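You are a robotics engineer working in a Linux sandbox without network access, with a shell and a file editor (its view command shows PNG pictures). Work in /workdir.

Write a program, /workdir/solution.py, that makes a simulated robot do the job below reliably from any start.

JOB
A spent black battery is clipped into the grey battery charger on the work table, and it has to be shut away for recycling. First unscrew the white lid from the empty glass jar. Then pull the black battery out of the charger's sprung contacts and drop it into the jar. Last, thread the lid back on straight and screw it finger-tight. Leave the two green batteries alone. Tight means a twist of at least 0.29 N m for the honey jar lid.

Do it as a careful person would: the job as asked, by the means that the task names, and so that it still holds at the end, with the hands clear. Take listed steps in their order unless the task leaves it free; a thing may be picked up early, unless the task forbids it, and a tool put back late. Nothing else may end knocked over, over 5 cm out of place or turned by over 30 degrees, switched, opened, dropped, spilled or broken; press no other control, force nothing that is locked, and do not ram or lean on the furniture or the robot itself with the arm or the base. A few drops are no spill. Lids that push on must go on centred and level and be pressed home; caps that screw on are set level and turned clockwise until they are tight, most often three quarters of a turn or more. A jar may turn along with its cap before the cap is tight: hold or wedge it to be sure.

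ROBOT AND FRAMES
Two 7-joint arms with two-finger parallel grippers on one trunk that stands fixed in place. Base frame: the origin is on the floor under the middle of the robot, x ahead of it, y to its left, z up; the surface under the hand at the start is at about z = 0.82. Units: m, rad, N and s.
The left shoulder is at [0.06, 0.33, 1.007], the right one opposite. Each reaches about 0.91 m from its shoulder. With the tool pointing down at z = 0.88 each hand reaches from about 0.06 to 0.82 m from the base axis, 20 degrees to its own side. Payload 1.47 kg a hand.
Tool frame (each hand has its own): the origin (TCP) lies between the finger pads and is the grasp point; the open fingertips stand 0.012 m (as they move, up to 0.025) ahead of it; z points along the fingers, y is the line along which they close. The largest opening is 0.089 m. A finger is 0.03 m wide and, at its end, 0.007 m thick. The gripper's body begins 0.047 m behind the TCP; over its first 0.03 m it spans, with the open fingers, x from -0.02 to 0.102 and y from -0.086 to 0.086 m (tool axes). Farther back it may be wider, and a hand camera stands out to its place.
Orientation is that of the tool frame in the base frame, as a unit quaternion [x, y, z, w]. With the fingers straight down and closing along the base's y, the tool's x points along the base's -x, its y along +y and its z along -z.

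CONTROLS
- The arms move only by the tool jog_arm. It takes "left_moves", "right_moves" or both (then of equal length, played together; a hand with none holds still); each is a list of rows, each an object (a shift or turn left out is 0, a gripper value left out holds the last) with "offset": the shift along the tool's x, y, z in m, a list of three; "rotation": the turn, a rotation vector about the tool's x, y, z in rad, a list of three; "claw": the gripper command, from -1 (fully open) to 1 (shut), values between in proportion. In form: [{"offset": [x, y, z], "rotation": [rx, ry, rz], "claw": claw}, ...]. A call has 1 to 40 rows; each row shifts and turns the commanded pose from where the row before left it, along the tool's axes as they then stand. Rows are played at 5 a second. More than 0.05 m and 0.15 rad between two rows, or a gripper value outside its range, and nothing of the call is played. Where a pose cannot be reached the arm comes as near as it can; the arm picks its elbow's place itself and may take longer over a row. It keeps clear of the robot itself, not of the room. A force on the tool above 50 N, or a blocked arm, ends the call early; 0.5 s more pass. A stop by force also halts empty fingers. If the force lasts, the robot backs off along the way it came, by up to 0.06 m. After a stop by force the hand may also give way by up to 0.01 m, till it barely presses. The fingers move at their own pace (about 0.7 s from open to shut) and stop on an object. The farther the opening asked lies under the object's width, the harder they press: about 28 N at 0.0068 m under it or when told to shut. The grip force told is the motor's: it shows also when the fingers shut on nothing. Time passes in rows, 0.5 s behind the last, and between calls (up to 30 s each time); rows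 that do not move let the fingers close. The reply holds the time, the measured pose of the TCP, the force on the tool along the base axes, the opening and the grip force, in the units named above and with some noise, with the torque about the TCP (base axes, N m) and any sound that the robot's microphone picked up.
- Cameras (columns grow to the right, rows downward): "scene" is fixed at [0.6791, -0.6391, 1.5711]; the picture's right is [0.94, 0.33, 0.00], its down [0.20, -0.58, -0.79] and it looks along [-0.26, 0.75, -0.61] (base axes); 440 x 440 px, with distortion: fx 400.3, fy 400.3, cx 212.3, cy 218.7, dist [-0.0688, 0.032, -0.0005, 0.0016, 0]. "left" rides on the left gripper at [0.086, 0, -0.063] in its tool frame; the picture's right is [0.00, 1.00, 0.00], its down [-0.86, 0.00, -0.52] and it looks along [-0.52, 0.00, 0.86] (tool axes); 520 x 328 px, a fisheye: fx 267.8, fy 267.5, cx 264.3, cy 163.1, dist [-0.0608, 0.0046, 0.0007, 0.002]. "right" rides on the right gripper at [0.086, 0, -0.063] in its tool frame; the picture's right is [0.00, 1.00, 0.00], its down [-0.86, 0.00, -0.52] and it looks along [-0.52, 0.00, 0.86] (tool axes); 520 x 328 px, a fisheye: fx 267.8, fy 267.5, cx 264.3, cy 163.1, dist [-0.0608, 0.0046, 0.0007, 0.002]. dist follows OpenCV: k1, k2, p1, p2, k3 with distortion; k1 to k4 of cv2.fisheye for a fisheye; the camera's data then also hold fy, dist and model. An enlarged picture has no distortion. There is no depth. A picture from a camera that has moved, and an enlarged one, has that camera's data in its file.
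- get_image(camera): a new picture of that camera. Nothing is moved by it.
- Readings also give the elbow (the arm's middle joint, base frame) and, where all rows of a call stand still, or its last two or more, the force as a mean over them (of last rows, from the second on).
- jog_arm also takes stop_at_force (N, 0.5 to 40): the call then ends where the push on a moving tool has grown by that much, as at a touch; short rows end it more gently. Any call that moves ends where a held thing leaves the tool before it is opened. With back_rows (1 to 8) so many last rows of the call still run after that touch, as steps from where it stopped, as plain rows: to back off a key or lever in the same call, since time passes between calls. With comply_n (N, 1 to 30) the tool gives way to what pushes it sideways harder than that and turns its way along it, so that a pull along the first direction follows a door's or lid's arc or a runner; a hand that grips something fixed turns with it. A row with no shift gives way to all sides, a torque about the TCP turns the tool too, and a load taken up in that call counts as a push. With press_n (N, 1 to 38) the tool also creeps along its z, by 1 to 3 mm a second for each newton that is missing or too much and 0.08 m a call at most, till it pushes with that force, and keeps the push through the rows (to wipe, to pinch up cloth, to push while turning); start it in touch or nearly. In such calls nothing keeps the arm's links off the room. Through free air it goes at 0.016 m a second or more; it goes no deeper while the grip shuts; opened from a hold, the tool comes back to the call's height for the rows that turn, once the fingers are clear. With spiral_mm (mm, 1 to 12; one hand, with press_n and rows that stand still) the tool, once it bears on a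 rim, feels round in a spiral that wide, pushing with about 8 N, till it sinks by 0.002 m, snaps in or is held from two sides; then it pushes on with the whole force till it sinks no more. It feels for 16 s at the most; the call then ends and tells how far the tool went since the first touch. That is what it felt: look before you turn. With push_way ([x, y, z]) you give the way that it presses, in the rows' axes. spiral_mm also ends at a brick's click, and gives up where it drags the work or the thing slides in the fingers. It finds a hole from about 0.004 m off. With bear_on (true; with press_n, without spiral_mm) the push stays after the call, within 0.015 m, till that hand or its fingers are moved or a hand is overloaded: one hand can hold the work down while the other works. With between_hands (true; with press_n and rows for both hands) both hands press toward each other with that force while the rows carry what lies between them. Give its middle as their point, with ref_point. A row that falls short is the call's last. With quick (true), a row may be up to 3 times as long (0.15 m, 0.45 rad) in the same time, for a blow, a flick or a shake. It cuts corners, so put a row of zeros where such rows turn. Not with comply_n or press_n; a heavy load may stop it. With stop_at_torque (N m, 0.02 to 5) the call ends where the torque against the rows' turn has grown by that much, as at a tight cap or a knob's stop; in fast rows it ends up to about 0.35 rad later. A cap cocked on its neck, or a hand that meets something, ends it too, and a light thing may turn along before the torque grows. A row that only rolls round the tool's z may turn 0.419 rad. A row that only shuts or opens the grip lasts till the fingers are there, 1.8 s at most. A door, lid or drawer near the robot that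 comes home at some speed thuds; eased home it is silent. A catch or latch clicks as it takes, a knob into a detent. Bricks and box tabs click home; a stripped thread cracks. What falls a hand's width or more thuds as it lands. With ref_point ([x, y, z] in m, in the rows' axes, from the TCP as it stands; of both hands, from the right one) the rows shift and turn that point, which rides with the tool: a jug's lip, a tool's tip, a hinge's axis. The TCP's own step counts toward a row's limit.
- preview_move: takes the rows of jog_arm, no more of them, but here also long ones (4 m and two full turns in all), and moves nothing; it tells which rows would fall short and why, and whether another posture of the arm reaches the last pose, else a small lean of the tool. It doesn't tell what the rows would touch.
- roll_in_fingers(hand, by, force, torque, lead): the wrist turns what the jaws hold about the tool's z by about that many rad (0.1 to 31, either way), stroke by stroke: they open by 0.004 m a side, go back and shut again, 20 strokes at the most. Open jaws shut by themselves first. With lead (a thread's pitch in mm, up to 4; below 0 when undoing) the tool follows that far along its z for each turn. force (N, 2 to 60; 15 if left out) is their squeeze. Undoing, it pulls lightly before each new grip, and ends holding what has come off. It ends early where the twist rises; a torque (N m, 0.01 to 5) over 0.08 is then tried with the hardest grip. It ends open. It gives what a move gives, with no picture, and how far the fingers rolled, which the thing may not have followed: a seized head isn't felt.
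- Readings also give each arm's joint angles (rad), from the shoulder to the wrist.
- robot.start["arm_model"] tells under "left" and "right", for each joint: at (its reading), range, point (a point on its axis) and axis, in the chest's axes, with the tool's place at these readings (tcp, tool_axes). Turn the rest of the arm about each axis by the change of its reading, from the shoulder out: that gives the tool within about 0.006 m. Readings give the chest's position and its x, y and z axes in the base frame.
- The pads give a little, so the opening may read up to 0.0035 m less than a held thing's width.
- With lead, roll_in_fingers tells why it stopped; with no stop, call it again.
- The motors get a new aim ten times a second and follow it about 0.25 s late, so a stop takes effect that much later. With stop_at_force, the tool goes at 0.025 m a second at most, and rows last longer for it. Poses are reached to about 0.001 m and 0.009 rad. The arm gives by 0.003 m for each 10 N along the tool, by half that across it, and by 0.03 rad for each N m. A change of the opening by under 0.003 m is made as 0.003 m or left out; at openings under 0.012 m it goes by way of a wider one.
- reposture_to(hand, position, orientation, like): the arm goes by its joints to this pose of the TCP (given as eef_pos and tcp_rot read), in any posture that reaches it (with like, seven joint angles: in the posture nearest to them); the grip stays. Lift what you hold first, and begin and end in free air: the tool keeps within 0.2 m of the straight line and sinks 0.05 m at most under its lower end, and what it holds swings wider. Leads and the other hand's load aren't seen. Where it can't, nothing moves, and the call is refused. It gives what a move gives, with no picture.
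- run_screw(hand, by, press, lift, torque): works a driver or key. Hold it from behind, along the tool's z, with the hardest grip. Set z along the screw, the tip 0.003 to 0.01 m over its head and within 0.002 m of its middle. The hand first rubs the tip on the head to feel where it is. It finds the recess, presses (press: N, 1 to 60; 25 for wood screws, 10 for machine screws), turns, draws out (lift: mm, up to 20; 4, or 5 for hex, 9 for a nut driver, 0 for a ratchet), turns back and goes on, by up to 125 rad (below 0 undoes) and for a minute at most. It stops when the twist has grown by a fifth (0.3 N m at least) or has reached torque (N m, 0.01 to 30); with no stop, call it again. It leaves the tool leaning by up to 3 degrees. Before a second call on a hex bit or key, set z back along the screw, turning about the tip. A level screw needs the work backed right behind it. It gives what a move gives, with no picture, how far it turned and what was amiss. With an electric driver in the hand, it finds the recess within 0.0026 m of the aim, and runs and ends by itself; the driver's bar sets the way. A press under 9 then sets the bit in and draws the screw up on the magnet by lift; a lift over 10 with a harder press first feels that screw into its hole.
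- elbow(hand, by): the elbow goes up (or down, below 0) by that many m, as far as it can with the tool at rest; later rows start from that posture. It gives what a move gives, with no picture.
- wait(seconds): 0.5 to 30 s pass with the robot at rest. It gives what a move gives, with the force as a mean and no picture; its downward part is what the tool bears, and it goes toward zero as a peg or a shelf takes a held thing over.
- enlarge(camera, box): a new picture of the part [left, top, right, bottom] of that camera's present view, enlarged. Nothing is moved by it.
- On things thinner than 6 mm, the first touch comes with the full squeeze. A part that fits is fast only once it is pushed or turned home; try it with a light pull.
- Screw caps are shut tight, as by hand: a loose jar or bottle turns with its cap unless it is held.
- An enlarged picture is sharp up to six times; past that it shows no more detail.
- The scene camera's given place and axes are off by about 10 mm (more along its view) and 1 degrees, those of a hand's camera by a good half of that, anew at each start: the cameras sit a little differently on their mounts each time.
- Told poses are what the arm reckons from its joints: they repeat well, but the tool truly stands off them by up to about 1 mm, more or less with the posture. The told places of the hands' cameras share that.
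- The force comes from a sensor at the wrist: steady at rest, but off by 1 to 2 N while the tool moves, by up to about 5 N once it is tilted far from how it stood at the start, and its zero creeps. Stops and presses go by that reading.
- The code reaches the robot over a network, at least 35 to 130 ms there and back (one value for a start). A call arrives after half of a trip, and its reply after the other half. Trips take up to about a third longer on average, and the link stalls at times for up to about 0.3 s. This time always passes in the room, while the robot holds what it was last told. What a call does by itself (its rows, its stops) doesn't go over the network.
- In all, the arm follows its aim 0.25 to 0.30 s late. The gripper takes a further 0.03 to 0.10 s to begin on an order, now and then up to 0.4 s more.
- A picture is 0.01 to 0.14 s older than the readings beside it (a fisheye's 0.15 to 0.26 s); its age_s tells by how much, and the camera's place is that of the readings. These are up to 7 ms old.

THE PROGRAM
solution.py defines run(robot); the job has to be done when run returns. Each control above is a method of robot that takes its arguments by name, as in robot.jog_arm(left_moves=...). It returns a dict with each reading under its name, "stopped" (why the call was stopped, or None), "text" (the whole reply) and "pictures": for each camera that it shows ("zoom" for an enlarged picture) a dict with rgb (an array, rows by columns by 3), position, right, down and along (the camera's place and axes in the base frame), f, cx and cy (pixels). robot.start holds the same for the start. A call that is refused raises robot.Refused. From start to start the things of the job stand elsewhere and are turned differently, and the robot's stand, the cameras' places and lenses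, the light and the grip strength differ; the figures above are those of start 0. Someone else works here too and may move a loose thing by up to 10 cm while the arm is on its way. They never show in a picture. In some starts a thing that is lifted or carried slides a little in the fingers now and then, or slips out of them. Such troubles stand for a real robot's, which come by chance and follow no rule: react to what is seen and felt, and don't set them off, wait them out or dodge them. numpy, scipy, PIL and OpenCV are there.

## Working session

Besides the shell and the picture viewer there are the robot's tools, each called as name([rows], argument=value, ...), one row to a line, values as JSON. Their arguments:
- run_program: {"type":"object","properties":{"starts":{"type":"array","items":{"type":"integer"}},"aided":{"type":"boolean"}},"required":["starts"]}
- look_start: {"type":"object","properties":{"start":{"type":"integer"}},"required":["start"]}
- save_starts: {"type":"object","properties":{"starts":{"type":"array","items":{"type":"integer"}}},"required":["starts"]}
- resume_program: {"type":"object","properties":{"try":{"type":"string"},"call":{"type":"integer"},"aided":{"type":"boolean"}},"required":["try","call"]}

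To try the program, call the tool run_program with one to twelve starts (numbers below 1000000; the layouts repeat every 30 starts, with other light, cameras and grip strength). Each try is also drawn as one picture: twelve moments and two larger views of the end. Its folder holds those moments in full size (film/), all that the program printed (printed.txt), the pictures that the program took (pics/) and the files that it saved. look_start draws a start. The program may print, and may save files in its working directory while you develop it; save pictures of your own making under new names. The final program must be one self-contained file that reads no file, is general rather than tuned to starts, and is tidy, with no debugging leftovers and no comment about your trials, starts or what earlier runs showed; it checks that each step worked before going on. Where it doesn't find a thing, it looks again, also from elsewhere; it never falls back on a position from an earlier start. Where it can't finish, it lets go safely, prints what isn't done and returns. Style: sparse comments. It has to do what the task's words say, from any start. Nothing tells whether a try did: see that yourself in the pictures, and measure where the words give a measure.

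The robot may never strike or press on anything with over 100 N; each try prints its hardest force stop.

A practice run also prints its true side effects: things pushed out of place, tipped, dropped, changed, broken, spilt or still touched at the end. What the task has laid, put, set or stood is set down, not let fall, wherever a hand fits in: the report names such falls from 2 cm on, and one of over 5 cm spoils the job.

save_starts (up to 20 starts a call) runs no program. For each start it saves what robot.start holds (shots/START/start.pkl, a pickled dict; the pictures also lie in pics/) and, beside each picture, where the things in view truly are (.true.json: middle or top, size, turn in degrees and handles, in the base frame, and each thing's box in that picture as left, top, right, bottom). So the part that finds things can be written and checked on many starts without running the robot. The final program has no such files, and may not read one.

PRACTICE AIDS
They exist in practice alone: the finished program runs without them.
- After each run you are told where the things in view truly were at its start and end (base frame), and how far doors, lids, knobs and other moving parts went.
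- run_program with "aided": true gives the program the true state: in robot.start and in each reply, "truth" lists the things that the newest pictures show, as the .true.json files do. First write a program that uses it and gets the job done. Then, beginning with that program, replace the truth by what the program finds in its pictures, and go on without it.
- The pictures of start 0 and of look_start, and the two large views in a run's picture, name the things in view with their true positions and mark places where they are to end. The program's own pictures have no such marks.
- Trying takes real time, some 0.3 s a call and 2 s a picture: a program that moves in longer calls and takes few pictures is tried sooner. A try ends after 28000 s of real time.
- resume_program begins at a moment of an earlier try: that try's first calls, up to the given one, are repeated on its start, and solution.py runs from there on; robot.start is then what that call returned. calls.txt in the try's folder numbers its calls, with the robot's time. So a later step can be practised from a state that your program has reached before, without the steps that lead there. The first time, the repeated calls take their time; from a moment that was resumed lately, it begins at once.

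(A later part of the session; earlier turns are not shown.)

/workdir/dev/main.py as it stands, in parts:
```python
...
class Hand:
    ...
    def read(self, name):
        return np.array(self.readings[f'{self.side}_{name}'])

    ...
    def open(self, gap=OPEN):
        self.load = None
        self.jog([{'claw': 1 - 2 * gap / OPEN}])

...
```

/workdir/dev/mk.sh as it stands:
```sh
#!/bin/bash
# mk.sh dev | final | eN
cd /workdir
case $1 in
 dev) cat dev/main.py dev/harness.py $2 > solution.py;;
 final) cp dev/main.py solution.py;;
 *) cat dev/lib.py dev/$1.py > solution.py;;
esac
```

```bash
cd /workdir && sed -n 380,760p dev/main.py
```

```text
            scale = view.focal[0] / np.linalg.norm(state[:3] - view.position)
            pixels, normals, rise = view.edges(shape.outline(state, view), shape.channels,
                                               max(2, round(reach * scale)), shape.signed)
            found.append((pixels, normals / scale, np.clip((rise - 4) / 20, 0, 1)))
        weights = np.concatenate([weight for _, _, weight in found])

        def misses(trial):
            return np.concatenate([((view.project(shape.outline(trial, view)[0]) - pixels) * normals).sum(1)
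                                   for view, (pixels, normals, _) in zip(views, found)])
        room = np.r_[[0.008] * 3, [0.1] * (len(state) - 3)]
        state = least_squares(lambda trial: misses(trial) * weights, state, bounds=(state - room, state + room),
                              loss='cauchy', f_scale=max(reach / 6, 2e-4), x_scale=room, max_nfev=15).x
    seen = (weights > 0.15) & (abs(misses(state)) < 0.0005)
    return state, seen.reshape(len(views), shape.cues, -1).any(1).mean()


def finger_outline(gap):
    """Edges of both fingers that the hand's own camera sees, in the tool frame."""
    edges = (([-0.01476, 0, -0.030], [-0.01476, 0, -0.006], 16, [0, -1, 0]),
             ([-0.010, 0, -0.0007], [0.009, 0, -0.0007], 12, [0, -1, 0]),
             ([0.015, 0.003, -0.00094], [0.015, 0.005, -0.00094], 5, [0, 0, 1]),
             ([0.01576, 0.00696, -0.010], [0.01576, 0.00696, -0.004], 6, [0, 1, 0]))
    rows = [np.array([point + [0, gap / 2, fingertip(gap)], unit(np.subtract(b, a)), brighter]) * [1, side, 1]
            for side in (1, -1) for a, b, count, brighter in edges for point in np.linspace(a, b, count)]
    return [np.array(part) for part in zip(*rows)]


def mount_error(views, outlines):
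    """Shift and turn of a camera that lay the fingers' outlines on its pictures, and the share that fits."""
    red = np.array([1.0, 0.0, 0.0])
    shifts = lattice(*[np.arange(-r, r + 1e-6, 0.0015) for r in (0.018, 0.018, 0.027)])
    score = sum(view.agreement(outline, -shifts @ view.axes.T, red, view.focal[0] * 0.015, 3.0)
                for view, outline in zip(views, outlines))
    error = np.r_[shifts[score.argmax()], 0, 0, 0]
    for reach in (0.025, 0.012, 0.006, 0.005):
        found = [view.remounted(error).edges(outline, red, max(3, round(reach * view.focal[0])))
                 for view, outline in zip(views, outlines)]

        def misses(trial):
            return np.concatenate([((view.remounted(trial).project(outline[0]) - pixels) * normals).sum(1)[rise > 20]
                                   for view, outline, (pixels, normals, rise) in zip(views, outlines, found)])
        error = least_squares(lambda trial: np.r_[misses(trial), trial[3:] / 0.02], error, loss='cauchy',
                              f_scale=reach * 80, x_scale=[1e-3] * 3 + [1e-2] * 3).x
    return error, (abs(misses(error)) < 1).sum() / sum(len(outline[0]) for outline in outlines)


def hand_points(gap):
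    """Points on the fingers and on the front of the gripper's body, in the tool frame."""
    fingers = [lattice([-0.015, 0.015], [-half, 0, half], [z])
               for z, half in zip(np.linspace(0.025, -0.035, 4), gap / 2 + np.array([0.007, 0.015, 0.03, 0.042]))]
    body = lattice(np.linspace(-0.025, 0.102, 7), np.linspace(-1, 1, 7) * (gap / 2 + 0.042), [-0.047, -0.077, -0.11])
    return np.concatenate(fingers + [body])


def tint(rgb):
    return np.diff(np.log(rgb + 10), axis=-1)


def unlike_table(view, points, table_points):
    """Which of the points differ in colour from the bare wood among the table points."""
    tints = tint(view.colours(table_points))
    brown = (tints @ [-0.5, -0.87] > 0.1) & (abs(tints @ [0.87, -0.5]) < 0.15)
    table = np.nanmedian(tints[brown] if brown.mean() > 0.1 else tints, 0)
    return ~(np.linalg.norm(tint(view.colours(points)) - table, axis=-1) < 0.5 * np.linalg.norm(table))


def clutter(view, cell, x, y, width, shift):
    """The share of the table under and between the open fingers that other things take up."""
    zone = lattice(shift + np.linspace(-0.015, 0.015, 16), np.linspace(-1, 1, 25) * (width / 2 + 0.015)) @ [x, y]
    beside = ((abs(zone @ level(cell[3])) > CELL_LENGTH / 2 + 0.0025)
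              | (abs(zone @ level(cell[3] + np.pi / 2)) > CELL_WIDTH / 2 + 0.0025))
    taken = [unlike_table(view, cell[:3] + zone + UP * z, cell[:3] + patch(0.04)) for z in (-0.007, 0.007)]
    return np.mean(beside & np.all(taken, 0))


# Hands

class Grasp:
    """A way to take the lying cell; a final one holds it across its middle, fit for the jar's mouth."""

    def __init__(self, axes, width, shift, final):
        self.axes, self.width, self.shift, self.final = axes, width, shift, final
        self.gap = width + 0.008
        self.height = None  # of the TCP over what the cell lay on

    def place(self, cell, back):
        """The TCP with the fingertips this far short of the cell's axis."""
        aside = unit(at_height(self.axes[:, 0], 0)) * self.shift
        return cell[:3] + aside - self.axes[:, 2] * (fingertip(self.width) + back)

    def square_up(self, cell):
        x = level(cell[3] + (np.pi / 2 if self.width == CELL_LENGTH else 0))
        self.axes = frame(self.axes[:, 2], x * np.sign(x @ self.axes[:, 0]))

    def likeness(self, other):
        same = self.shift == other.shift and self.axes[:, 2] @ other.axes[:, 2] > 0.97
        return (self.width == other.width) * (1 if same else 0.25)


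class Hand:
    def __init__(self, robot, readings, side, home, posture):
        self.robot, self.readings, self.side = robot, readings, side
        self.home, self.posture = np.array(home), posture
        self.mount = np.zeros(6)
        self.load = None  # width of what the hand keeps hold of

    def read(self, name):
        return np.array(self.readings[f'{self.side}_{name}'])

    @property
    def position(self):
        return self.read('eef_pos')

    @property
    def axes(self):
        return Rotation.from_quat(self.read('tcp_rot')).as_matrix()

    def call(self, control, **arguments):
        try:
            reply = getattr(self.robot, control)(**arguments)
        except self.robot.Refused as refusal:
            raise Mishap(f'{control} was refused: {refusal}')
        self.readings.update(reply)
        return reply

    def jog(self, rows, **options):
        """Play the rows; gives the reason if they were cut short."""
        for first in range(0, len(rows), 40):
            stopped = self.call('jog_arm', **{f'{self.side}_moves': rows[first:first + 40]}, **options)['stopped']
            if self.load and self.read('finger_gap') < 0.5 * self.load:
                self.load = None
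                raise Mishap(f'the {self.side} hand lost what it held')
            if stopped:
                return stopped
        return None

    def rows(self, poses):
        poses = [(self.position, self.axes)] + poses
        return [{'offset': (axes.T @ (after - before)).tolist(), 'rotation': turn_of(axes.T @ turned).tolist()}
                for (before, axes), (after, turned) in zip(poses, poses[1:])]

    @staticmethod
    def line(start, end, step):
        shift, swing = end[0] - start[0], turn_of(end[1] @ start[1].T)
        count = int(max(np.linalg.norm(shift) / step, np.linalg.norm(swing) / 0.12)) + 1
        return [(start[0] + shift * part, turn(swing * part) @ start[1]) for part in np.arange(1, count + 1) / count]

    def path(self, position, axes, step):
        return self.rows(self.line((self.position, self.axes), (position, axes), step))

    def reaches(self, *poses):
        way = [(self.position, self.axes), *poses]
        rows = self.rows([pose for start, end in zip(way, way[1:]) for pose in self.line(start, end, 0.05)])
        return 'every row is in reach' in self.call('preview_move', **{f'{self.side}_moves': rows[:40]})['text']

    def move(self, position, axes, step=0.035, within=0.004, **options):
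        for _ in range(4):
            miss, twist = np.linalg.norm(self.position - position), np.linalg.norm(turn_of(axes @ self.axes.T))
            if miss < within and twist < 0.02:
                return
            stopped = self.jog(self.path(position, axes, step), **options)
            if stopped:
                raise Mishap(f'the {self.side} hand was stopped: {stopped}')
        if np.linalg.norm(self.position - position) > 0.005:
            raise Mishap(f'the {self.side} hand cannot get to its place')

    def travel(self, position, axes, height=CARRY):
        """Move by way of a safe height."""
        self.move(at_height(self.position, max(self.position[2], height)), self.axes)
        self.move(at_height(position, max(position[2], height)), axes)
        self.move(position, axes)

    def feel(self, position, axes, force=3):
        """Creep toward a pose; tells whether something was touched on the way."""
        return self.jog(self.path(position, axes, 0.0015), stop_at_force=force) is not None

    def twist(self, centre, angle, step, **options):
        """Turn anticlockwise about the upright through centre, following the thread."""
        count = int(abs(angle) / step) + 1
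        return self.jog(self.rows([(centre + turn(UP * a) @ (self.position - centre) + UP * THREAD_PITCH * a / 2 / np.pi,
                                    turn(UP * a) @ self.axes) for a in angle * np.arange(1, count + 1) / count]),
                        **options)

    def settle(self):
        self.call('wait', seconds=0.5)

    def open(self, gap=OPEN):
        self.load = None
        self.jog([{'claw': 1 - 2 * gap / OPEN}])

    def grip(self, width, slack=0.003):
        self.jog([{'claw': 1}])
        self.settle()
        if abs(self.read('finger_gap') - width) > slack:
            raise Mishap(f'the {self.side} fingers closed to {self.read("finger_gap")} m')

    def back_off(self):
        """Draw back along the fingers and rise clear of everything on the table."""
        if self.position[2] < 1.0:
            self.move(self.position - 0.07 * self.axes[:, 2], self.axes)
            x, y, z = self.position
            self.move(np.array([min(x, 0.62), y, max(z, 1.0)]), self.axes)

    def rest(self):
        self.back_off()
        self.move(self.home, DOWN)

    def look(self):
        self.settle()
        return View(self.call('get_image', camera=self.side)['pictures'][self.side]).remounted(self.mount)

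    def enlarge(self, box):
        return View(self.call('enlarge', camera=self.side, box=[int(v) for v in box])['pictures']['zoom'])

    def close_up(self, view, point, size):
        height, width = view.rgb.shape[:2]
        half = np.clip(view.focal[0] * size / np.linalg.norm(point - view.position), 40, height / 2)
        middle = np.clip(view.project(point), half, [width - half, height - half])
        return self.enlarge([*(middle - half), *(middle + half)]).remounted(self.mount)

    def examine(self, view, shape, guess, depth):
        """State of the shape near the guess, the share of its outline that shows, and the close-up."""
        close = self.close_up(view, guess[:3], shape.size)
        state, share = fit(shape, align(shape, guess, close, depth), [close])
        return state, share * shape.looks_right(state, close), close

    def sight(self, shapes, middle, half):
        """Shape and state of the best match within half of middle and near its usual height, or two Nones."""
        view = self.look()
        best, best_share = (None, None), 0.6
        for shape in shapes:
            for guess in shape.candidates(view, at_height(middle, shape.height), half):
                state, share, _ = self.examine(view, shape, guess, shape.slack)
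                if share > best_share and abs(state[2] - shape.height) < shape.slack:
                    best, best_share = (shape, state), share
                if best_share > 0.75:
                    return best
        return best

    def measure(self, shape, guess, name, least=0.55):
        state, share, close = self.examine(self.look(), shape, guess, 0.008)
        if share < least:
            raise Mishap(f'{name} is not where it was')
        return state, close

    def bare_spot(self, wish, radius, allowed):
        """The free place on the table nearest to the wish that is allowed and in reach."""
        view = self.look()
        for spot in sorted(wish + patch(0.15, 0.015), key=lambda spot: apart(spot, wish)):
            if (spot[0] > 0.32 and allowed(spot)
                    and unlike_table(view, spot + patch(radius, 0.004), wish + patch(0.09, 0.01)).mean() < 0.01
                    and self.reaches((spot + 0.02 * UP, DOWN))):
                return spot
        raise Mishap('there is no free place on the table')

    def calibrate(self, position):
        """Find how the camera sits on its mount, from pictures of the fingers."""
        best = 0.0
        for shift in (0.0, 0.06, -0.06):
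            self.move(np.add(position, [shift, 0, 0]), aim(-np.pi / 2, np.radians(50)))
            views, outlines = [], []
            for gap, box in ((0.024, [200, 150, 328, 290]), (0.06, [150, 150, 378, 300]), (OPEN, [100, 150, 428, 328])):
                self.open(gap)
                self.settle()
                views.append(self.enlarge(box))
                points, tangents, brighter = [part @ self.axes.T for part in finger_outline(self.read('finger_gap'))]
                outlines.append((points + self.position, tangents, brighter))
            error, share = mount_error(views, outlines)
            if share > best:
                self.mount, best = error, share
            if best > 0.7:
                return
        if best < 0.4:
            raise Mishap(f'the {self.side} camera does not make out its fingers')


# The job

class Job:
    def __init__(self, robot):
        readings = dict(robot.start)
        self.left = Hand(robot, readings, 'left', [0.37, 0.38, 1.12], [0.3, -0.5, -0.1, 2.1, 0.0, 1.5, -1.3])
        self.right = Hand(robot, readings, 'right', [0.38, -0.38, 1.12], [-0.1, -0.5, 0.0, 2.1, 0.0, 1.5, 1.5])
        self.jar = None
        self.heading = None  # of the left hand at the jar
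        self.parking = None
        self.shut_top = None
        self.cell = None
        self.cell_lookouts = itertools.cycle(CELL_LOOKOUTS)
        self.grasp = None
        self.failed_grasps = []
        self.lifted = False

    def prepare(self):
        for hand in (self.left, self.right):
            hand.move(at_height(hand.home, 1.17), hand.axes)
        for hand in (self.left, self.right):
            hand.call('reposture_to', hand=hand.side, position=at_height(hand.home, 1.15).tolist(),
                      orientation=Rotation.from_matrix(DOWN).as_quat().tolist(), like=hand.posture)
        for hand, y in ((self.left, 0.25), (self.right, -0.42)):
            hand.calibrate([0.38, y, 1.01])
            hand.rest()

    def search(self, shape, last, vantage, name):
        """Find a disc, first near where it was last seen, and leave the right hand at the vantage from it."""
        right = self.right
        nearby = [] if last is None else [(last[0], last[1] - 0.08)]
        for x, y in nearby + DISC_LOOKOUTS:
            lookout = np.array([max(x, 0.3), y, max(shape.height + 0.18, 1.06)])
            if not right.reaches((lookout, DOWN)):
                continue
            right.travel(lookout, DOWN)
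            _, seen = right.sight([shape], (x, y + 0.05), 0.24)
            if seen is not None and right.reaches((seen + vantage, DOWN)):
                right.travel(seen + vantage, DOWN)
                seen, share, _ = right.examine(right.look(), shape, seen, 0.008)
                if share > 0.55:
                    return seen
        raise Mishap(f'{name} was not found')

    def locate_jar(self, shape):
        self.jar = self.search(shape, self.jar, [0, -0.09, 1.06 - shape.height], 'the jar')

    def watch_jar(self, shape):
        if apart(self.right.measure(shape, self.jar, 'the jar', 0.4)[0], self.jar) > 0.005:
            raise Mishap('the jar has moved')

    def beside_jar(self, back, height):
        return at_height(self.jar - back * level(self.heading), height), aim(self.heading, SIDE_PITCH)

    def choose_heading(self, *stations):
        for heading in np.radians([-100, -110, -90, -120, -80, -70, -60]):
            self.heading = heading
            if self.left.reaches(*[self.beside_jar(*station) for station in stations]):
                return
        raise Mishap('the left hand cannot reach the jar')

    def hold_jar(self, shape):
        left = self.left
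        if left.load:
            return
        self.locate_jar(shape)
        stations = (0.11, 1.0), (0.075, JAR_GRIP), (0.04, JAR_GRIP), (0.009, JAR_GRIP)
        self.choose_heading(*stations)
        for station in stations[:-1]:
            left.move(*self.beside_jar(*station))
            self.watch_jar(shape)
        left.move(*self.beside_jar(*stations[-1]), step=0.02, within=0.002)
        left.grip(JAR_WIDTH)
        left.load = JAR_WIDTH

    def find_parking(self):
        wish = np.array([np.clip(self.jar[0], 0.36, 0.40), self.jar[1] - 0.15, TABLE])
        self.right.travel(at_height(wish + [0, -0.01, 0], 1.08), DOWN)
        self.parking = self.right.bare_spot(wish, 0.06, lambda spot: spot[1] < self.jar[1] - 0.125)

    def over_jar(self, shape):
        self.right.travel(at_height(self.jar, SHUT_TOP + 0.045), DOWN)
        return self.right.sight([shape], self.jar, 0.03)[1]

    def stroke_limits(self):
        """Turns from DOWN, anticlockwise, between which the right hand clears the left one and its own stop."""
        middle = self.heading + np.pi / 2
        wrist = self.right.read('joint angles')[6] + turn_of(self.right.axes @ DOWN.T)[2]
        low = max(middle - 0.55, wrist - 2.7)
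        return low, max(middle + 0.55, low + 0.4)

    def take_lid(self, top, angle):
        right = self.right
        right.open(LID_WIDTH + 0.014)
        axes = turn(UP * angle) @ DOWN
        right.move(at_height(top, max(right.position[2], top[2] + LID_GRIP)), axes, within=0.0007)
        right.move(top + LID_GRIP * UP, axes, step=0.005, within=0.0007, stop_at_force=10)
        right.settle()
        force, torque = right.read('mean force'), right.read('wrist_torque')
        right.grip(LID_WIDTH)
        return force[2], torque[2]

    def unscrew(self, top):
        right = self.right
        low, high = self.stroke_limits()
```

```bash
cd /workdir && sed -n 760,1120p dev/main.py
```

```text
        low, high = self.stroke_limits()
        turned = 0.0
        while turned < 5 * np.pi:
            rise = min(THREAD_PITCH * turned / 2 / np.pi, THREAD_RISE)
            force, _ = self.take_lid(top + rise * UP, low)
            right.twist(top, high - low, 0.14)
            turned += high - low
            if turned > 4:
                right.jog(right.path(right.position + 0.004 * UP, right.axes, 0.002))
                right.settle()
                if right.read('mean force')[2] - force > -1.2:
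                    right.load = LID_WIDTH
                    right.move(at_height(right.position, CARRY), right.axes, step=0.005, stop_at_force=8)
                    return
                right.jog(right.path(right.position - 0.004 * UP, right.axes, 0.004))
        raise Mishap('the lid does not come off')

    def park_lid(self):
        right = self.right
        right.travel(self.parking + (LID_HEIGHT + LID_GRIP + 0.02) * UP, DOWN)
        if not right.feel(self.parking + (LID_HEIGHT - 0.002) * UP, DOWN):
            raise Mishap('the table was not felt under the lid')
        right.open(LID_WIDTH + 0.02)
        right.back_off()
        right.open()

    def uncover(self):
        """Leave the held jar without a lid, and measure where its neck is."""
        if self.right.load:
            self.park_lid()
        lid = self.over_jar(SHUT_LID)
        if lid is not None:
            self.shut_top = self.shut_top or lid[2]
            self.find_parking()
            self.right.travel(at_height(lid, SHUT_TOP + 0.04), DOWN)
            self.unscrew(lid)
            self.park_lid()
        collar = self.over_jar(COLLAR)
        if collar is None:
            raise Mishap('the open neck of the jar is not to be seen')
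        self.jar = collar

    def open_jar(self):
        self.hold_jar(SHUT_LID)
        self.uncover()
        self.right.rest()
        self.left.open()
        self.left.back_off()

    def find_cell(self):
        """Look first where the battery last lay, then from the lookouts, going on where the last search ended."""
        left = self.left
        nearby = [] if self.cell is None else [(np.clip(self.cell[0] - 0.03, 0.3, 0.66), self.cell[1] - 0.04)]
        self.cell = None
        for x, y in itertools.chain(nearby, itertools.islice(self.cell_lookouts, len(CELL_LOOKOUTS))):
            lookout = np.array([x, y, 1.06])
            if left.reaches((lookout, outstretched(lookout))):
                left.move(lookout, outstretched(lookout))
                shape, cell = left.sight([RAISED_CELL, FALLEN_CELL], (x + 0.05, y + 0.03), 0.2)
                if cell is not None:
                    return shape, cell
        raise Mishap('the black battery was not found')

    def grasps(self, shape, cell, view):
        """Ways to take the cell, each with a cost."""
        by_jar = apart(cell, self.jar) < 0.15
        ahead = unit(at_height(self.jar - cell[:3] if by_jar else cell[:3] - LEFT_SHOULDER, 0))
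        for quarter in range(4):
            x, y = level(cell[3] + quarter * np.pi / 2), level(cell[3] + (quarter + 1) * np.pi / 2)
            if x @ level(-np.pi / 4) < -0.53:
                continue
            if quarter % 2:
                width, shifts, leans = CELL_LENGTH, (0, 0.011, -0.011), (0,)
            else:
                # On the charger the hand leans, so that the far finger passes over the wall of the bay.
                width, shifts = CELL_WIDTH, (0, 0.025, -0.025)
                leans = (0.35, 0.42, 0.5, 0) if shape is RAISED_CELL else (0, 0.1, 0.2)
            for shift in shifts:
                square = width == CELL_WIDTH and shift == 0
                crowding = clutter(view, cell, x, y, width, shift) if shape is FALLEN_CELL else 0.15 * (not square)
                for (rank, lean), pitch in itertools.product(enumerate(leans), (0, 0.2, 0.35, 0.5)):
                    z = -UP + y * np.sign(y @ ahead) * np.tan(lean) + x * np.sign(x @ ahead) * np.tan(pitch)
                    grasp = Grasp(frame(z, x), width, shift, square and pitch == 0)
                    failures = sum(grasp.likeness(other) for where, other in self.failed_grasps
                                   if apart(cell, where) < 0.01)
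                    cost = (0.02 * rank + 0.2 * pitch + 2 * abs(shift) + 0.1 * (not grasp.final)
                            + 0.03 * (x @ level(-np.pi / 3) < 0) + 3 * crowding + 0.4 * failures)
                    yield cost, grasp

    def choose_grasp(self, shape, cell, view):
        for _, grasp in sorted(self.grasps(shape, cell, view), key=lambda option: option[0]):
            hand = np.concatenate([grasp.place(cell, back) + hand_points(grasp.gap) @ grasp.axes.T for back in (0, 0.04)])
            low = hand[hand[:, 2] < RIM + 0.005]
            if np.hypot(*(low - self.jar)[:, :2].T).min(initial=1) < JAR_WIDTH / 2 + 0.005:
                continue
            if self.left.reaches(*[(grasp.place(cell, back), grasp.axes) for back in (0.12, -0.012)]):
                return grasp
        raise Mishap('the black battery is out of reach')

    def pick_cell(self):
        left = self.left
        shape, cell = self.find_cell()
        cell, far = left.measure(shape, cell, 'the battery', 0.45)
        for back in (0.12, 0.105):
            self.grasp = grasp = self.choose_grasp(shape, cell, far)
            left.move(grasp.place(cell, back), grasp.axes)
            left.open(max(grasp.gap, 0.04))
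            cell, far = left.measure(shape, cell, 'the battery', 0.45)
        left.move(grasp.place(cell, 0.04), grasp.axes)
        cell, near = left.measure(shape, cell, 'the battery', 0.45)
        both, share = fit(shape, cell, [far, near])
        cell = both if share > 0.6 else cell
        grasp.square_up(cell)
        left.open(grasp.gap)
        self.cell = cell
        self.failed_grasps.append((cell, grasp))
        left.move(grasp.place(cell, 0.012), grasp.axes, step=0.005, within=0.0006, stop_at_force=5)
        if left.feel(grasp.place(cell, -0.0042 if shape is RAISED_CELL else -0.008), grasp.axes):
            if left.position[2] > grasp.place(cell, 0.004)[2]:
                left.move(grasp.place(cell, 0.03), grasp.axes)
                raise Mishap('something is in the way of the fingers')
            left.jog([{'offset': [0, 0, -0.0007]}])
        left.grip(grasp.width, 0.002)
        self.failed_grasps.pop()
        left.load = grasp.width
        grasp.height = left.position[2] - cell[2] + CELL_WIDTH / 2
        self.lifted = True
        left.move(left.position + 0.016 * UP, grasp.axes, step=0.005)
        if shape is RAISED_CELL:
            left.move(left.position - 0.05 * unit(at_height(left.position - LEFT_SHOULDER, 0)), grasp.axes, step=0.015)
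        left.move(left.position - grasp.axes[:, 2] * (CARRY - left.position[2]) / -grasp.axes[2, 2], grasp.axes)

    def lay_cell(self):
        """Lay the held battery on bare table, where it can be taken squarely."""
        left, grasp = self.left, self.grasp
        wish = np.array([np.clip(left.position[0], 0.38, 0.62), max(left.position[1], self.jar[1] + 0.1), TABLE])
        left.travel(at_height(wish, 1.08), grasp.axes)
        self.cell = spot = left.bare_spot(wish, 0.045, lambda spot: apart(spot, self.jar) > 0.16)
        left.travel(spot + (grasp.height + 0.015) * UP, grasp.axes)
        left.feel(spot + (grasp.height - 0.01) * UP, grasp.axes)
        left.open(grasp.gap)
        left.back_off()

    def drop_cell(self):
        left = self.left
        inward = np.array([min(left.position[0], 0.6), left.position[1], max(left.position[2], CARRY)])
        left.move(inward, outstretched(inward))
        tip = fingertip(CELL_WIDTH) - 0.004
        stations = (0.1, CARRY + 0.02), (tip, CARRY + 0.02), (tip, RIM + 0.025)
        self.choose_heading(*stations)
        left.move(*self.beside_jar(*stations[0]))
        self.locate_jar(COLLAR)
        for station in stations[1:]:
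            left.move(*self.beside_jar(*station), step=0.02)
            self.watch_jar(COLLAR)
        left.open(CELL_WIDTH + 0.015)
        left.move(*self.beside_jar(0.04, 1.0))
        left.open()

    def cell_in_jar(self):
        """Look down through the mouth for something that covers part of the clear bottom."""
        self.right.rest()
        self.left.move(at_height(self.jar - 0.03 * level(self.heading), 1.0), aim(self.heading, np.radians(45)))
        self.jar, view = self.left.measure(COLLAR, self.jar, 'the jar')
        bottom = at_height(self.jar, TABLE + 0.01) + patch(0.028)
        covered = unlike_table(view, bottom, bottom).mean()
        self.left.move(at_height(self.jar - 0.1 * level(self.heading), 1.06), DOWN)
        return covered > 0.035

    def move_cell(self):
        if self.lifted and not self.left.load:
            self.locate_jar(COLLAR)
            if self.cell_in_jar():
                return
        self.right.rest()
        for _ in range(3):
            if not self.left.load:
                self.pick_cell()
            if self.grasp.final:
                self.drop_cell()
                if self.cell_in_jar():
                    return
            else:
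                self.lay_cell()
        raise Mishap('the battery is not in the jar')

    def fetch_lid(self):
        top = self.search(LID, self.parking, 0.05 * UP, 'the lid')
        self.take_lid(at_height(top, LID.height), 0.0)
        self.right.load = LID_WIDTH

    def held_lid(self):
        """Middle of the held lid's top, and the turn that would level it."""
        right = self.right
        guess = np.r_[right.position - LID_GRIP * UP, 0, 0]
        close = right.close_up(right.look(), guess[:3], LID.size)
        starts = np.r_[align(LID, guess[:3], close, 0.008), 0, 0], align(LID, guess, close, 0.008)
        state, share = max((fit(LID, start, [close]) for start in starts),
                           key=lambda found: found[1] - 0.3 * np.linalg.norm(found[0][3:]))
        if share < 0.55:
            raise Mishap('the lid is not to be made out in the hand')
        return state[:3], turn(-np.r_[state[3:], 0])

    def seat_lid(self):
        right = self.right
        low, high = self.stroke_limits()
        right.travel(at_height(self.jar, CARRY), turn(UP * high) @ DOWN)
        top, levelling = self.held_lid()
        axes = levelling @ right.axes
        seat = at_height(self.jar, self.shut_top + THREAD_RISE) + levelling @ (right.position - top)
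        right.move(seat + 0.012 * UP, axes, step=0.01, within=0.0005)
        touched = right.feel(seat - 0.006 * UP, axes)
        if touched and right.position[2] > seat[2] + 0.003:
            right.jog([{}, {}], press_n=6, spiral_mm=5)
        if not touched or right.position[2] > seat[2] + 0.003:
            right.move(at_height(right.position, CARRY), axes)
            raise Mishap('the lid does not sit on the neck')
        right.load = None

    def screw_on(self):
        right = self.right
        low, high = self.stroke_limits()
        right.jog(right.path(right.position - 0.0007 * UP, right.axes, 0.001))
        right.twist(self.jar, low - high, 0.1, stop_at_torque=0.3)
        turned = high - low
        while turned < 4 * np.pi:
            rise = max(THREAD_RISE - THREAD_PITCH * turned / 2 / np.pi, 0)
            _, idle = self.take_lid(at_height(self.jar, self.shut_top + rise), high)
            angle, torque = high, 0.0
            while angle > low:
                step = 0.025 if torque > 0.15 else 0.13
                right.twist(self.jar, -step, 0.05)
                angle -= step
                turned += step
                torque = right.read('wrist_torque')[2] - idle
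                if torque > TIGHT:
                    right.settle()
                    if right.read('wrist_torque')[2] - idle > TIGHT:
                        return turned
        raise Mishap('the lid does not get tight')

    def close_jar(self):
        if not self.left.load:
            self.left.rest()
        self.hold_jar(COLLAR)
        self.uncover()
        self.fetch_lid()
        self.seat_lid()
        turned = self.screw_on()
        self.right.open()
        self.right.back_off()
        lid = self.over_jar(SHUT_LID)
        if lid is None or turned < np.pi or abs(lid[2] - self.shut_top) > 0.002:
            raise Mishap('the lid is not down straight')

    def withdraw(self):
        """Take the hands that hold nothing out of the way."""
        for hand in (self.right, self.left):
            if not hand.load:
                hand.open(min(hand.read('finger_gap') + 0.015, OPEN))
                hand.rest()
                hand.open()

    def let_go(self):
        if self.right.load:
            self.park_lid()
        if self.left.load in (CELL_WIDTH, CELL_LENGTH):
            self.right.rest()
            self.lay_cell()
        self.left.load = None
        self.withdraw()


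def succeeds(step, job):
    for _ in range(ATTEMPTS):
        try:
            step()
            return True
        except Mishap as mishap:
            print(f'Trouble: {mishap}')
        try:
            job.withdraw()
        except Mishap as mishap:
            print(f'Trouble: {mishap}')
    return False


def run(robot):
    job = Job(robot)
    steps = [(job.prepare, 'getting ready'), (job.open_jar, 'opening the jar'),
             (job.move_cell, 'dropping the battery into the jar'), (job.close_jar, 'screwing the lid on')]
    while steps and succeeds(steps[0][0], job):
        steps.pop(0)
    undone = [name for _, name in steps]
    if not succeeds(job.let_go, job):
        undone.append('clearing the hands')
    print('Not done: ' + ', '.join(undone) if undone else 'The battery is shut in the jar.')
```

```bash
cd /workdir && sed -i 's/+ 3 \* crowding + 0.4 \* failures/+ 4 * crowding + 0.4 * failures/' dev/main.py && bash dev/mk.sh dev && python -c "import ast;ast.parse(open('solution.py').read())" && cat dev/lg.sh && cat dev/harness.py | head -120
```

```text
#!/bin/bash
# compact log
grep -vE "share 0\.[0-4]| wait 0" /workdir/runs/$1/log.txt | sed -E 's/ Tz[-0-9.]+//; s/stopped in row ([0-9]+) \([a-z]+ hand\):/STOP\1/; s/(preview).* would fall short/\1/; s/ +/ /g' | { [ -z "$Q" ] && sed -E 's/ q\[[^]]*\]//' || cat; } | cut -c1-${W:-140}


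# ---- dev harness ----
import pickle, traceback, sys
_log=open('log.txt','w'); _S={'pics':0,'truth':{},'t':0,'ex':[]}
def _p(*a): print(*a,file=_log,flush=True)
def _f(v,k=4): return '['+' '.join(f'{x:.{k}f}' for x in np.ravel(v))+']'
_N={'honey jar':'jar','honey jar lid':'lid','alkaline battery':'cell'}
_call=Hand.call
def call(self,control,**a):
    r=_call(self,control,**a)
    if 'truth' in r: _S['truth']={_N[t['name']]:t for t in r['truth'] if t['name'] in _N}
    if control in('get_image','enlarge'): _S['pics']+=1; _S['pic']=r['pictures'].get('zoom'); return r
    if control=='preview_move':
        if 'every row' not in r['text']: _p('   preview',r['text'][:200])
        return r
    s=self.side; who=[f.name for f in traceback.extract_stack()[:-1] if f.name in dir(Job)+['calibrate']] or ['-']
    rows=a.get(s+'_moves',[])
    held=''
    for n,w in (('lid',0.059),('cell',0.0145),('cell',0.05)):
        if self.load==w and n in _S['truth']:
            t=_S['truth'][n]; held=f" {n}@{_f((np.array(t['centre'])-self.position)@self.axes*1000,0)} tilt{t['tilt']}"
    heard=r['text'][r['text'].find('heard:'):].split('\n')[0] if 'heard:' in r['text'] else ''
    _p(f"{r.get('time',0):6.1f} {who[-1]:11s} {s[0]} {control[:4]}{len(rows):2d} p{_f(self.position)} g{self.read('finger_gap'):.4f} F{_f(self.read('contact_force'),1)} Tz{self.read('wrist_torque')[2]:.2f} q{_f(self.read('joint angles'),1)}{held} {heard} {(r['stopped'] or '')[:150]}")
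    return r
Hand.call=call
_ex=Hand.examine
def examine(self,view,shape,guess,depth):
    state,share,close=_ex(self,view,shape,guess,depth)
    name={id(LID):'lid',id(SHUT_LID):'shut',id(COLLAR):'collar',id(RAISED_CELL):'cell',id(FALLEN_CELL):'fallen'}[id(shape)]
    t=_S['truth'].get({'shut':'lid','collar':'jar','fallen':'cell'}.get(name,name)); e=''
    if t:
        c=np.array(t['centre'])+[0,0,{'lid':0.007,'shut':0.007,'collar':0.0384,'cell':0,'fallen':0}[name]]
        e='err'+_f((state[:3]-c)*1000,1)+f" tilt{t['tilt']}"
    _p(f"     SEE {name} {self.side[0]} pic{_S['pics']} {_f(state)} share {share:.2f} {e}")
    _S['ex'].append(dict(name=name,side=self.side,pic=_S['pics'],mount=self.mount,guess=guess,depth=depth,state=state,share=share,truth=t,pose=(self.position,self.axes)))
    pickle.dump(_S['ex'],open('ex.pkl','wb'))
    return state,share,close
Hand.examine=examine
_me=mount_error
def mount_error(v,o):
    e,s=_me(v,o); _p('     CAL',_f(e*1000,1),round(s,2)); return e,s
_ut=unlike_table
def unlike_table(v,p,t):
    r=_ut(v,p,t); _S['ut']=r.mean()
    if p is t: _p('     INJAR',round(r.mean(),3))
    return r
_cg=Job.choose_grasp
def choose_grasp(self,shape,cell,view):
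    g=_cg(self,shape,cell,view); best=sorted(self.grasps(shape,cell,view),key=lambda o:o[0])
    c=[c for c,o in best if o.likeness(g)==1 and o.axes[:,0]@g.axes[:,0]>0.999 and o.axes[:,2]@g.axes[:,2]>0.9999]
    _p(f"     GRASP w{g.width} s{g.shift} z{_f(g.axes[:,2],2)} x{_f(g.axes[:,0],2)} final {g.final} cost {c[0]:.2f} best {best[0][0]:.2f}"); return g
Job.choose_grasp=choose_grasp
_hl=Job.held_lid
def held_lid(self):
    top,lev=_hl(self); t=_S['truth'].get('lid')
    _p('     HELD pic',_S['pics'],_f(turn_of(lev),3),('err'+_f((top-np.array(t['centre'])-[0,0,0.007])*1000,1)+f" tilt{t['tilt']}") if t else ''); return top,lev
Job.held_lid=held_lid
def restore(robot,cal,jar,parking):
    job=Job(robot); job.left.mount,job.right.mount=[np.array(c)/1000 for c in cal]
    job.jar=np.array([*jar,COLLAR_TOP]); job.heading=np.radians(-100); job.shut_top=SHUT_TOP; job.parking=np.array([*parking,TABLE])
    return job
_print=print
def print(*a,**k):
    _print(*a,**k)
    if 'file' not in k: _print('!!',*a,file=_log,flush=True)
```

run_program(starts=[130,131,132,133,134,135], aided=true)

```text
start 130: the program ran to its end; ended at 340 s after 335 calls; force stops 0; side effects: none; picture: runs/027_start130/film.png
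truly, at the start (base frame, m): honey jar middle [0.337, -0.121, 0.874], turned -58.0 degrees; alkaline battery middle [0.765, 0.08, 0.853], turned 90.0 degrees; honey jar lid middle [0.337, -0.121, 0.924], turned -58.0 degrees
truly, at the end (base frame, m): honey jar middle [0.34, -0.121, 0.874], turned -55.0 degrees; alkaline battery middle [0.344, -0.118, 0.831], turned 55.0 degrees; honey jar lid middle [0.34, -0.121, 0.924], turned -5.0 degrees; coin middle [0.572, -0.47, 0.821], turned -173.0 degrees; coin middle [0.565, -0.529, 0.821], turned 120.0 degrees; permit form middle [0.6, 0.31, 0.82], its own corners [[0.49, 0.377, 0.82], [0.5, 0.229, 0.82], [0.71, 0.244, 0.82], [0.699, 0.391, 0.82]], 100% lying open; mobile phone middle [0.63, -0.35, 0.824], turned -100.0 degrees; coin middle [0.643, -0.469, 0.821], turned 28.0 degrees; coin middle [0.578, -0.58, 0.821], turned 53.0 degrees; expired library card middle [0.55, 0.16, 0.82], turned -100.0 degrees; coloured pencil middle [0.633, -0.25, 0.824], turned 178.0 degrees; coloured pencil middle [0.633, -0.21, 0.824], turned 179.0 degrees; coin middle [0.66, -0.511, 0.821], turned -39.0 degrees; card shredder power switch middle [0.79, 0.326, 1.012], slid to 0.0 (shut 0.0, open 0.012); coloured pencil middle [0.633, -0.17, 0.824], turned 179.0 degrees; coin middle [0.647, -0.58, 0.821], turned -106.0 degrees
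truly, parts that move: card shredder power switch slides from 0 (shut) to 12 (open) mm: 0 at the start, 0 to 0 on the way, 0 at the end; test bay sprung contact slides from 0 (shut) to 5 (open) mm: -0 at the start, -0 to -0 on the way, -0 at the end; battery tester test button slides from 0 (shut) to 3 (open) mm: -0 at the start, -0 to -0 on the way, -0 at the end; front charging bay sprung contact slides from 0 (shut) to 5 (open) mm: -0 at the start, -0 to -0 on the way, -0 at the end; back charging bay sprung contact slides from 0 (shut) to 5 (open) mm: -0 at the start, -0 to -0 on the way, -0 at the end; shredder bin slides from 0 (shut) to 100 (open) mm: 0 at the start, 0 to 0 on the way, 0 at the end; sharpener shavings drawer slides from 0 (shut) to 45 (open) mm: -0 at the start, -0 to -0 on the way, -0 at the end
The battery is shut in the jar.

start 131: the program ran to its end; ended at 403 s after 366 calls; force stops 0; side effects: none; picture: runs/027_start131/film.png
truly, at the start (base frame, m): honey jar middle [0.29, 0.03, 0.874], turned -78.0 degrees; alkaline battery middle [0.765, 0.03, 0.853], turned 90.0 degrees; honey jar lid middle [0.29, 0.03, 0.924], turned -78.0 degrees; rechargeable battery middle [0.529, 0.0, 0.827], turned -91.0 degrees; test bay sprung contact middle [0.635, -0.086, 0.851], slid to -0.0 (shut 0.0, open 0.005); rechargeable battery middle [0.574, 0.0, 0.827], turned -98.0 degrees
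truly, at the end (base frame, m): honey jar middle [0.288, 0.031, 0.874], turned -79.0 degrees; alkaline battery middle [0.287, 0.031, 0.831], turned 81.0 degrees; coin middle [0.572, -0.52, 0.821], turned -173.0 degrees; mobile phone middle [0.63, -0.4, 0.824], turned -100.0 degrees; permit form middle [0.6, 0.26, 0.82], its own corners [[0.49, 0.326, 0.82], [0.5, 0.179, 0.82], [0.71, 0.194, 0.82], [0.7, 0.341, 0.82]], 100% lying open; coloured pencil middle [0.633, -0.3, 0.824], turned 178.0 degrees; coin middle [0.565, -0.579, 0.821], turned 120.0 degrees; honey jar lid middle [0.288, 0.031, 0.924], turned -59.0 degrees; coloured pencil middle [0.633, -0.26, 0.824], turned 179.0 degrees; coin middle [0.643, -0.519, 0.821], turned 28.0 degrees; coloured pencil middle [0.633, -0.22, 0.824], turned 179.0 degrees; coin middle [0.578, -0.63, 0.821], turned 53.0 degrees; expired library card middle [0.55, 0.11, 0.82], turned -100.0 degrees; card shredder power switch middle [0.79, 0.276, 1.012], slid to 0.0 (shut 0.0, open 0.012); coin middle [0.66, -0.561, 0.821], turned -39.0 degrees
truly, parts that move: test bay sprung contact slides from 0 (shut) to 5 (open) mm: -0 at the start, -0 to -0 on the way, -0 at the end; card shredder power switch slides from 0 (shut) to 12 (open) mm: 0 at the start, 0 to 0 on the way, 0 at the end; battery tester test button slides from 0 (shut) to 3 (open) mm: -0 at the start, -0 to -0 on the way, -0 at the end; front charging bay sprung contact slides from 0 (shut) to 5 (open) mm: -0 at the start, -0 to -0 on the way, -0 at the end; back charging bay sprung contact slides from 0 (shut) to 5 (open) mm: -0 at the start, -0 to -0 on the way, -0 at the end; shredder bin slides from 0 (shut) to 100 (open) mm: 0 at the start, 0 to 0 on the way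, 0 at the end; sharpener shavings drawer slides from 0 (shut) to 45 (open) mm: -0 at the start, -0 to -0 on the way, -0 at the end
The battery is shut in the jar.

start 132: the program ran to its end; ended at 430 s after 418 calls; force stops 0; side effects: none; picture: runs/027_start132/film.png
truly, at the start (base frame, m): honey jar middle [0.348, -0.063, 0.874], turned -93.0 degrees; alkaline battery middle [0.715, 0.03, 0.853], turned 90.0 degrees; honey jar lid middle [0.348, -0.063, 0.924], turned -93.0 degrees; expired library card middle [0.5, 0.11, 0.82], turned -100.0 degrees; rechargeable battery middle [0.479, 0.0, 0.827], turned -91.0 degrees; rechargeable battery middle [0.524, 0.0, 0.827], turned -98.0 degrees; permit form middle [0.55, 0.26, 0.82], its own corners [[0.44, 0.327, 0.82], [0.45, 0.179, 0.82], [0.66, 0.194, 0.82], [0.649, 0.341, 0.82]], 100% lying open; expired pool card middle [0.61, 0.11, 0.82], turned -82.0 degrees; coloured pencil middle [0.583, -0.22, 0.824], turned 179.0 degrees; coloured pencil middle [0.583, -0.26, 0.824], turned 179.0 degrees; card shredder power switch middle [0.74, 0.276, 1.012], slid to 0.0 (shut 0.0, open 0.012); coloured pencil middle [0.583, -0.3, 0.824], turned 178.0 degrees; battery tester test button middle [0.625, -0.11, 0.847], slid to -0.0 (shut 0.0, open 0.003); battery tester middle [0.62, -0.11, 0.838], turned -90.0 degrees
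truly, at the end (base frame, m): honey jar middle [0.342, -0.081, 0.874], turned -96.0 degrees; alkaline battery middle [0.669, 0.057, 0.827], turned 91.0 degrees; honey jar lid middle [0.342, -0.081, 0.924], turned -82.0 degrees; mobile phone middle [0.58, -0.4, 0.824], turned -100.0 degrees; coin middle [0.522, -0.52, 0.821], turned -173.0 degrees; permit form middle [0.55, 0.26, 0.82], its own corners [[0.44, 0.327, 0.82], [0.45, 0.179, 0.82], [0.66, 0.194, 0.82], [0.649, 0.341, 0.82]], 100% lying open; coloured pencil middle [0.583, -0.3, 0.824], turned 178.0 degrees; coloured pencil middle [0.583, -0.26, 0.824], turned 179.0 degrees; coin middle [0.515, -0.579, 0.821], turned 120.0 degrees; coin middle [0.593, -0.519, 0.821], turned 28.0 degrees; coloured pencil middle [0.583, -0.22, 0.824], turned 179.0 degrees; card shredder power switch middle [0.74, 0.276, 1.012], slid to 0.0 (shut 0.0, open 0.012); coin middle [0.528, -0.63, 0.821], turned 53.0 degrees; coin middle [0.61, -0.561, 0.821], turned -39.0 degrees; expired library card middle [0.5, 0.11, 0.82], turned -100.0 degrees; coin middle [0.597, -0.63, 0.821], turned -106.0 degrees
truly, parts that move: card shredder power switch slides from 0 (shut) to 12 (open) mm: 0 at the start, 0 to 0 on the way, 0 at the end; battery tester test button slides from 0 (shut) to 3 (open) mm: -0 at the start, -0 to -0 on the way, -0 at the end; copier lid turns from 0 (shut) to 88 (open) degrees: -0 at the start, -0 to -0 on the way, -0 at the end; test bay sprung contact slides from 0 (shut) to 5 (open) mm: -0 at the start, -0 to -0 on the way, -0 at the end; front charging bay sprung contact slides from 0 (shut) to 5 (open) mm: -0 at the start, -0 to -0 on the way, -0 at the end; back charging bay sprung contact slides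 from 0 (shut) to 5 (open) mm: -0 at the start, -0 to -0 on the way, -0 at the end; shredder bin slides from 0 (shut) to 100 (open) mm: 0 at the start, 0 to 0 on the way, 0 at the end; sharpener shavings drawer slides from 0 (shut) to 45 (open) mm: -0 at the start, -0 to -0 on the way, -0 at the end
Trouble: the left hand lost what it held
Trouble: the left hand lost what it held
Trouble: the left hand cannot get to its place
Trouble: the jar is not where it was
The battery is shut in the jar.

start 133: the program ran to its end; ended at 431 s after 437 calls; force stops 0; side effects: none; picture: runs/027_start133/film.png
truly, at the start (base frame, m): honey jar middle [0.304, 0.118, 0.874], turned 144.0 degrees; alkaline battery middle [0.765, 0.08, 0.853], turned 90.0 degrees; honey jar lid middle [0.304, 0.118, 0.924], turned 144.0 degrees
truly, at the end (base frame, m): honey jar middle [0.301, 0.118, 0.874], turned 143.0 degrees; alkaline battery middle [0.297, 0.121, 0.831], turned 115.0 degrees; honey jar lid middle [0.301, 0.118, 0.924], turned 142.0 degrees; coin middle [0.572, -0.47, 0.821], turned -173.0 degrees; coin middle [0.565, -0.529, 0.821], turned 120.0 degrees; permit form middle [0.6, 0.31, 0.82], its own corners [[0.49, 0.376, 0.82], [0.5, 0.229, 0.82], [0.71, 0.244, 0.82], [0.7, 0.391, 0.82]], 100% lying open; mobile phone middle [0.63, -0.35, 0.824], turned -100.0 degrees; coin middle [0.643, -0.469, 0.821], turned 28.0 degrees; coin middle [0.578, -0.58, 0.821], turned 53.0 degrees; expired library card middle [0.55, 0.16, 0.82], turned -100.0 degrees; coloured pencil middle [0.633, -0.25, 0.824], turned 178.0 degrees; coloured pencil middle [0.633, -0.21, 0.824], turned 179.0 degrees; coin middle [0.66, -0.511, 0.821], turned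 -39.0 degrees; card shredder power switch middle [0.79, 0.326, 1.012], slid to 0.0 (shut 0.0, open 0.012); coloured pencil middle [0.633, -0.17, 0.824], turned 179.0 degrees; coin middle [0.647, -0.58, 0.821], turned -106.0 degrees
truly, parts that move: card shredder power switch slides from 0 (shut) to 12 (open) mm: 0 at the start, 0 to 0 on the way, 0 at the end; battery tester test button slides from 0 (shut) to 3 (open) mm: -0 at the start, -0 to -0 on the way, -0 at the end; test bay sprung contact slides from 0 (shut) to 5 (open) mm: -0 at the start, -0 to -0 on the way, -0 at the end; front charging bay sprung contact slides from 0 (shut) to 5 (open) mm: -0 at the start, -0 to -0 on the way, -0 at the end; back charging bay sprung contact slides from 0 (shut) to 5 (open) mm: -0 at the start, -0 to -0 on the way, -0 at the end; shredder bin slides from 0 (shut) to 100 (open) mm: 0 at the start, 0 to 0 on the way, 0 at the end; sharpener shavings drawer slides from 0 (shut) to 45 (open) mm: -0 at the start, -0 to -0 on the way, -0 at the end
The battery is shut in the jar.

start 134: the program ran to its end; ended at 346 s after 330 calls; force stops 0; side effects: none; picture: runs/027_start134/film.png
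truly, at the start (base frame, m): honey jar middle [0.341, -0.138, 0.874], turned 88.0 degrees; alkaline battery middle [0.715, 0.13, 0.853], turned 90.0 degrees; honey jar lid middle [0.341, -0.138, 0.924], turned 88.0 degrees; rechargeable battery middle [0.479, 0.1, 0.827], turned -91.0 degrees; rechargeable battery middle [0.524, 0.1, 0.827], turned -98.0 degrees; expired library card middle [0.5, 0.21, 0.82], turned -100.0 degrees; test bay sprung contact middle [0.585, 0.014, 0.851], slid to -0.0 (shut 0.0, open 0.005); battery tester test button middle [0.625, -0.01, 0.847], slid to -0.0 (shut 0.0, open 0.003); expired pool card middle [0.61, 0.21, 0.82], turned -82.0 degrees; battery tester middle [0.62, -0.01, 0.838], turned -90.0 degrees; coloured pencil middle [0.583, -0.2, 0.824], turned 178.0 degrees; mobile phone middle [0.58, -0.3, 0.824], turned -100.0 degrees; coloured pencil middle [0.583, -0.16, 0.824], turned 179.0 degrees; coin middle [0.522, -0.42, 0.821], turned -173.0 degrees; coloured pencil middle [0.583, -0.12, 0.824], turned 179.0 degrees; permit form middle [0.55, 0.36, 0.82], its own corners [[0.44, 0.427, 0.82], [0.45, 0.279, 0.82], [0.66, 0.294, 0.82], [0.649, 0.441, 0.82]], 100% lying open
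truly, at the end (base frame, m): honey jar middle [0.339, -0.137, 0.874], turned 87.0 degrees; alkaline battery middle [0.337, -0.133, 0.831], turned 61.0 degrees; honey jar lid middle [0.339, -0.137, 0.924], turned 137.0 degrees; coin middle [0.522, -0.42, 0.821], turned -173.0 degrees; coin middle [0.515, -0.479, 0.821], turned 120.0 degrees; permit form middle [0.55, 0.36, 0.82], its own corners [[0.44, 0.427, 0.82], [0.45, 0.279, 0.82], [0.66, 0.294, 0.82], [0.649, 0.441, 0.82]], 100% lying open; mobile phone middle [0.58, -0.3, 0.824], turned -100.0 degrees; coin middle [0.528, -0.53, 0.821], turned 53.0 degrees; expired library card middle [0.5, 0.21, 0.82], turned -100.0 degrees; coin middle [0.593, -0.419, 0.821], turned 28.0 degrees; card shredder power switch middle [0.74, 0.376, 1.012], slid to 0.0 (shut 0.0, open 0.012); coin middle [0.61, -0.461, 0.821], turned -39.0 degrees; coin middle [0.597, -0.53, 0.821], turned -106.0 degrees; coloured pencil middle [0.583, -0.2, 0.824], turned 178.0 degrees; tea mug middle [0.541, -0.634, 0.866], turned 120.0 degrees; expired pool card middle [0.61, 0.21, 0.82], turned -82.0 degrees
truly, parts that move: test bay sprung contact slides from 0 (shut) to 5 (open) mm: -0 at the start, -0 to -0 on the way, -0 at the end; battery tester test button slides from 0 (shut) to 3 (open) mm: -0 at the start, -0 to -0 on the way, -0 at the end; card shredder power switch slides from 0 (shut) to 12 (open) mm: 0 at the start, 0 to 0 on the way, 0 at the end; front charging bay sprung contact slides from 0 (shut) to 5 (open) mm: -0 at the start, -0 to -0 on the way, -0 at the end; back charging bay sprung contact slides from 0 (shut) to 5 (open) mm: -0 at the start, -0 to -0 on the way, -0 at the end; sharpener shavings drawer slides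 from 0 (shut) to 45 (open) mm: -0 at the start, -0 to -0 on the way, -0 at the end; shredder bin slides from 0 (shut) to 100 (open) mm: 0 at the start, 0 to 0 on the way, 0 at the end
The battery is shut in the jar.

start 135: the program ran to its end; ended at 347 s after 346 calls; force stops 0; side effects: none; picture: runs/027_start135/film.png
truly, at the start (base frame, m): honey jar middle [0.391, -0.185, 0.874], turned 36.0 degrees; alkaline battery middle [0.765, 0.08, 0.853], turned 90.0 degrees; honey jar lid middle [0.391, -0.185, 0.924], turned 36.0 degrees; rechargeable battery middle [0.529, 0.05, 0.827], turned -91.0 degrees; rechargeable battery middle [0.574, 0.05, 0.827], turned -98.0 degrees; expired library card middle [0.55, 0.16, 0.82], turned -100.0 degrees
truly, at the end (base frame, m): honey jar middle [0.393, -0.186, 0.874], turned 37.0 degrees; alkaline battery middle [0.395, -0.177, 0.831], turned 8.0 degrees; honey jar lid middle [0.393, -0.186, 0.924], turned 86.0 degrees; coin middle [0.572, -0.47, 0.821], turned -173.0 degrees; coin middle [0.565, -0.529, 0.821], turned 120.0 degrees; permit form middle [0.6, 0.31, 0.82], its own corners [[0.49, 0.377, 0.82], [0.5, 0.229, 0.82], [0.71, 0.244, 0.82], [0.699, 0.391, 0.82]], 100% lying open; mobile phone middle [0.63, -0.35, 0.824], turned -100.0 degrees; coin middle [0.643, -0.469, 0.821], turned 28.0 degrees; coin middle [0.578, -0.58, 0.821], turned 53.0 degrees; expired library card middle [0.55, 0.16, 0.82], turned -100.0 degrees; coloured pencil middle [0.633, -0.25, 0.824], turned 178.0 degrees; coloured pencil middle [0.633, -0.21, 0.824], turned 179.0 degrees; coin middle [0.66, -0.511, 0.821], turned -39.0 degrees; card shredder power switch middle [0.79, 0.326, 1.012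], slid to 0.0 (shut 0.0, open 0.012); coloured pencil middle [0.633, -0.17, 0.824], turned 179.0 degrees; coin middle [0.647, -0.58, 0.821], turned -106.0 degrees
truly, parts that move: card shredder power switch slides from 0 (shut) to 12 (open) mm: 0 at the start, 0 to 0 on the way, 0 at the end; test bay sprung contact slides from 0 (shut) to 5 (open) mm: -0 at the start, -0 to -0 on the way, -0 at the end; battery tester test button slides from 0 (shut) to 3 (open) mm: -0 at the start, -0 to -0 on the way, -0 at the end; front charging bay sprung contact slides from 0 (shut) to 5 (open) mm: -0 at the start, -0 to -0 on the way, -0 at the end; back charging bay sprung contact slides from 0 (shut) to 5 (open) mm: -0 at the start, -0 to -0 on the way, -0 at the end; shredder bin slides from 0 (shut) to 100 (open) mm: 0 at the start, 0 to 0 on the way, 0 at the end; sharpener shavings drawer slides from 0 (shut) to 45 (open) mm: -0 at the start, -0 to -0 on the way, -0 at the end
The battery is shut in the jar.
```

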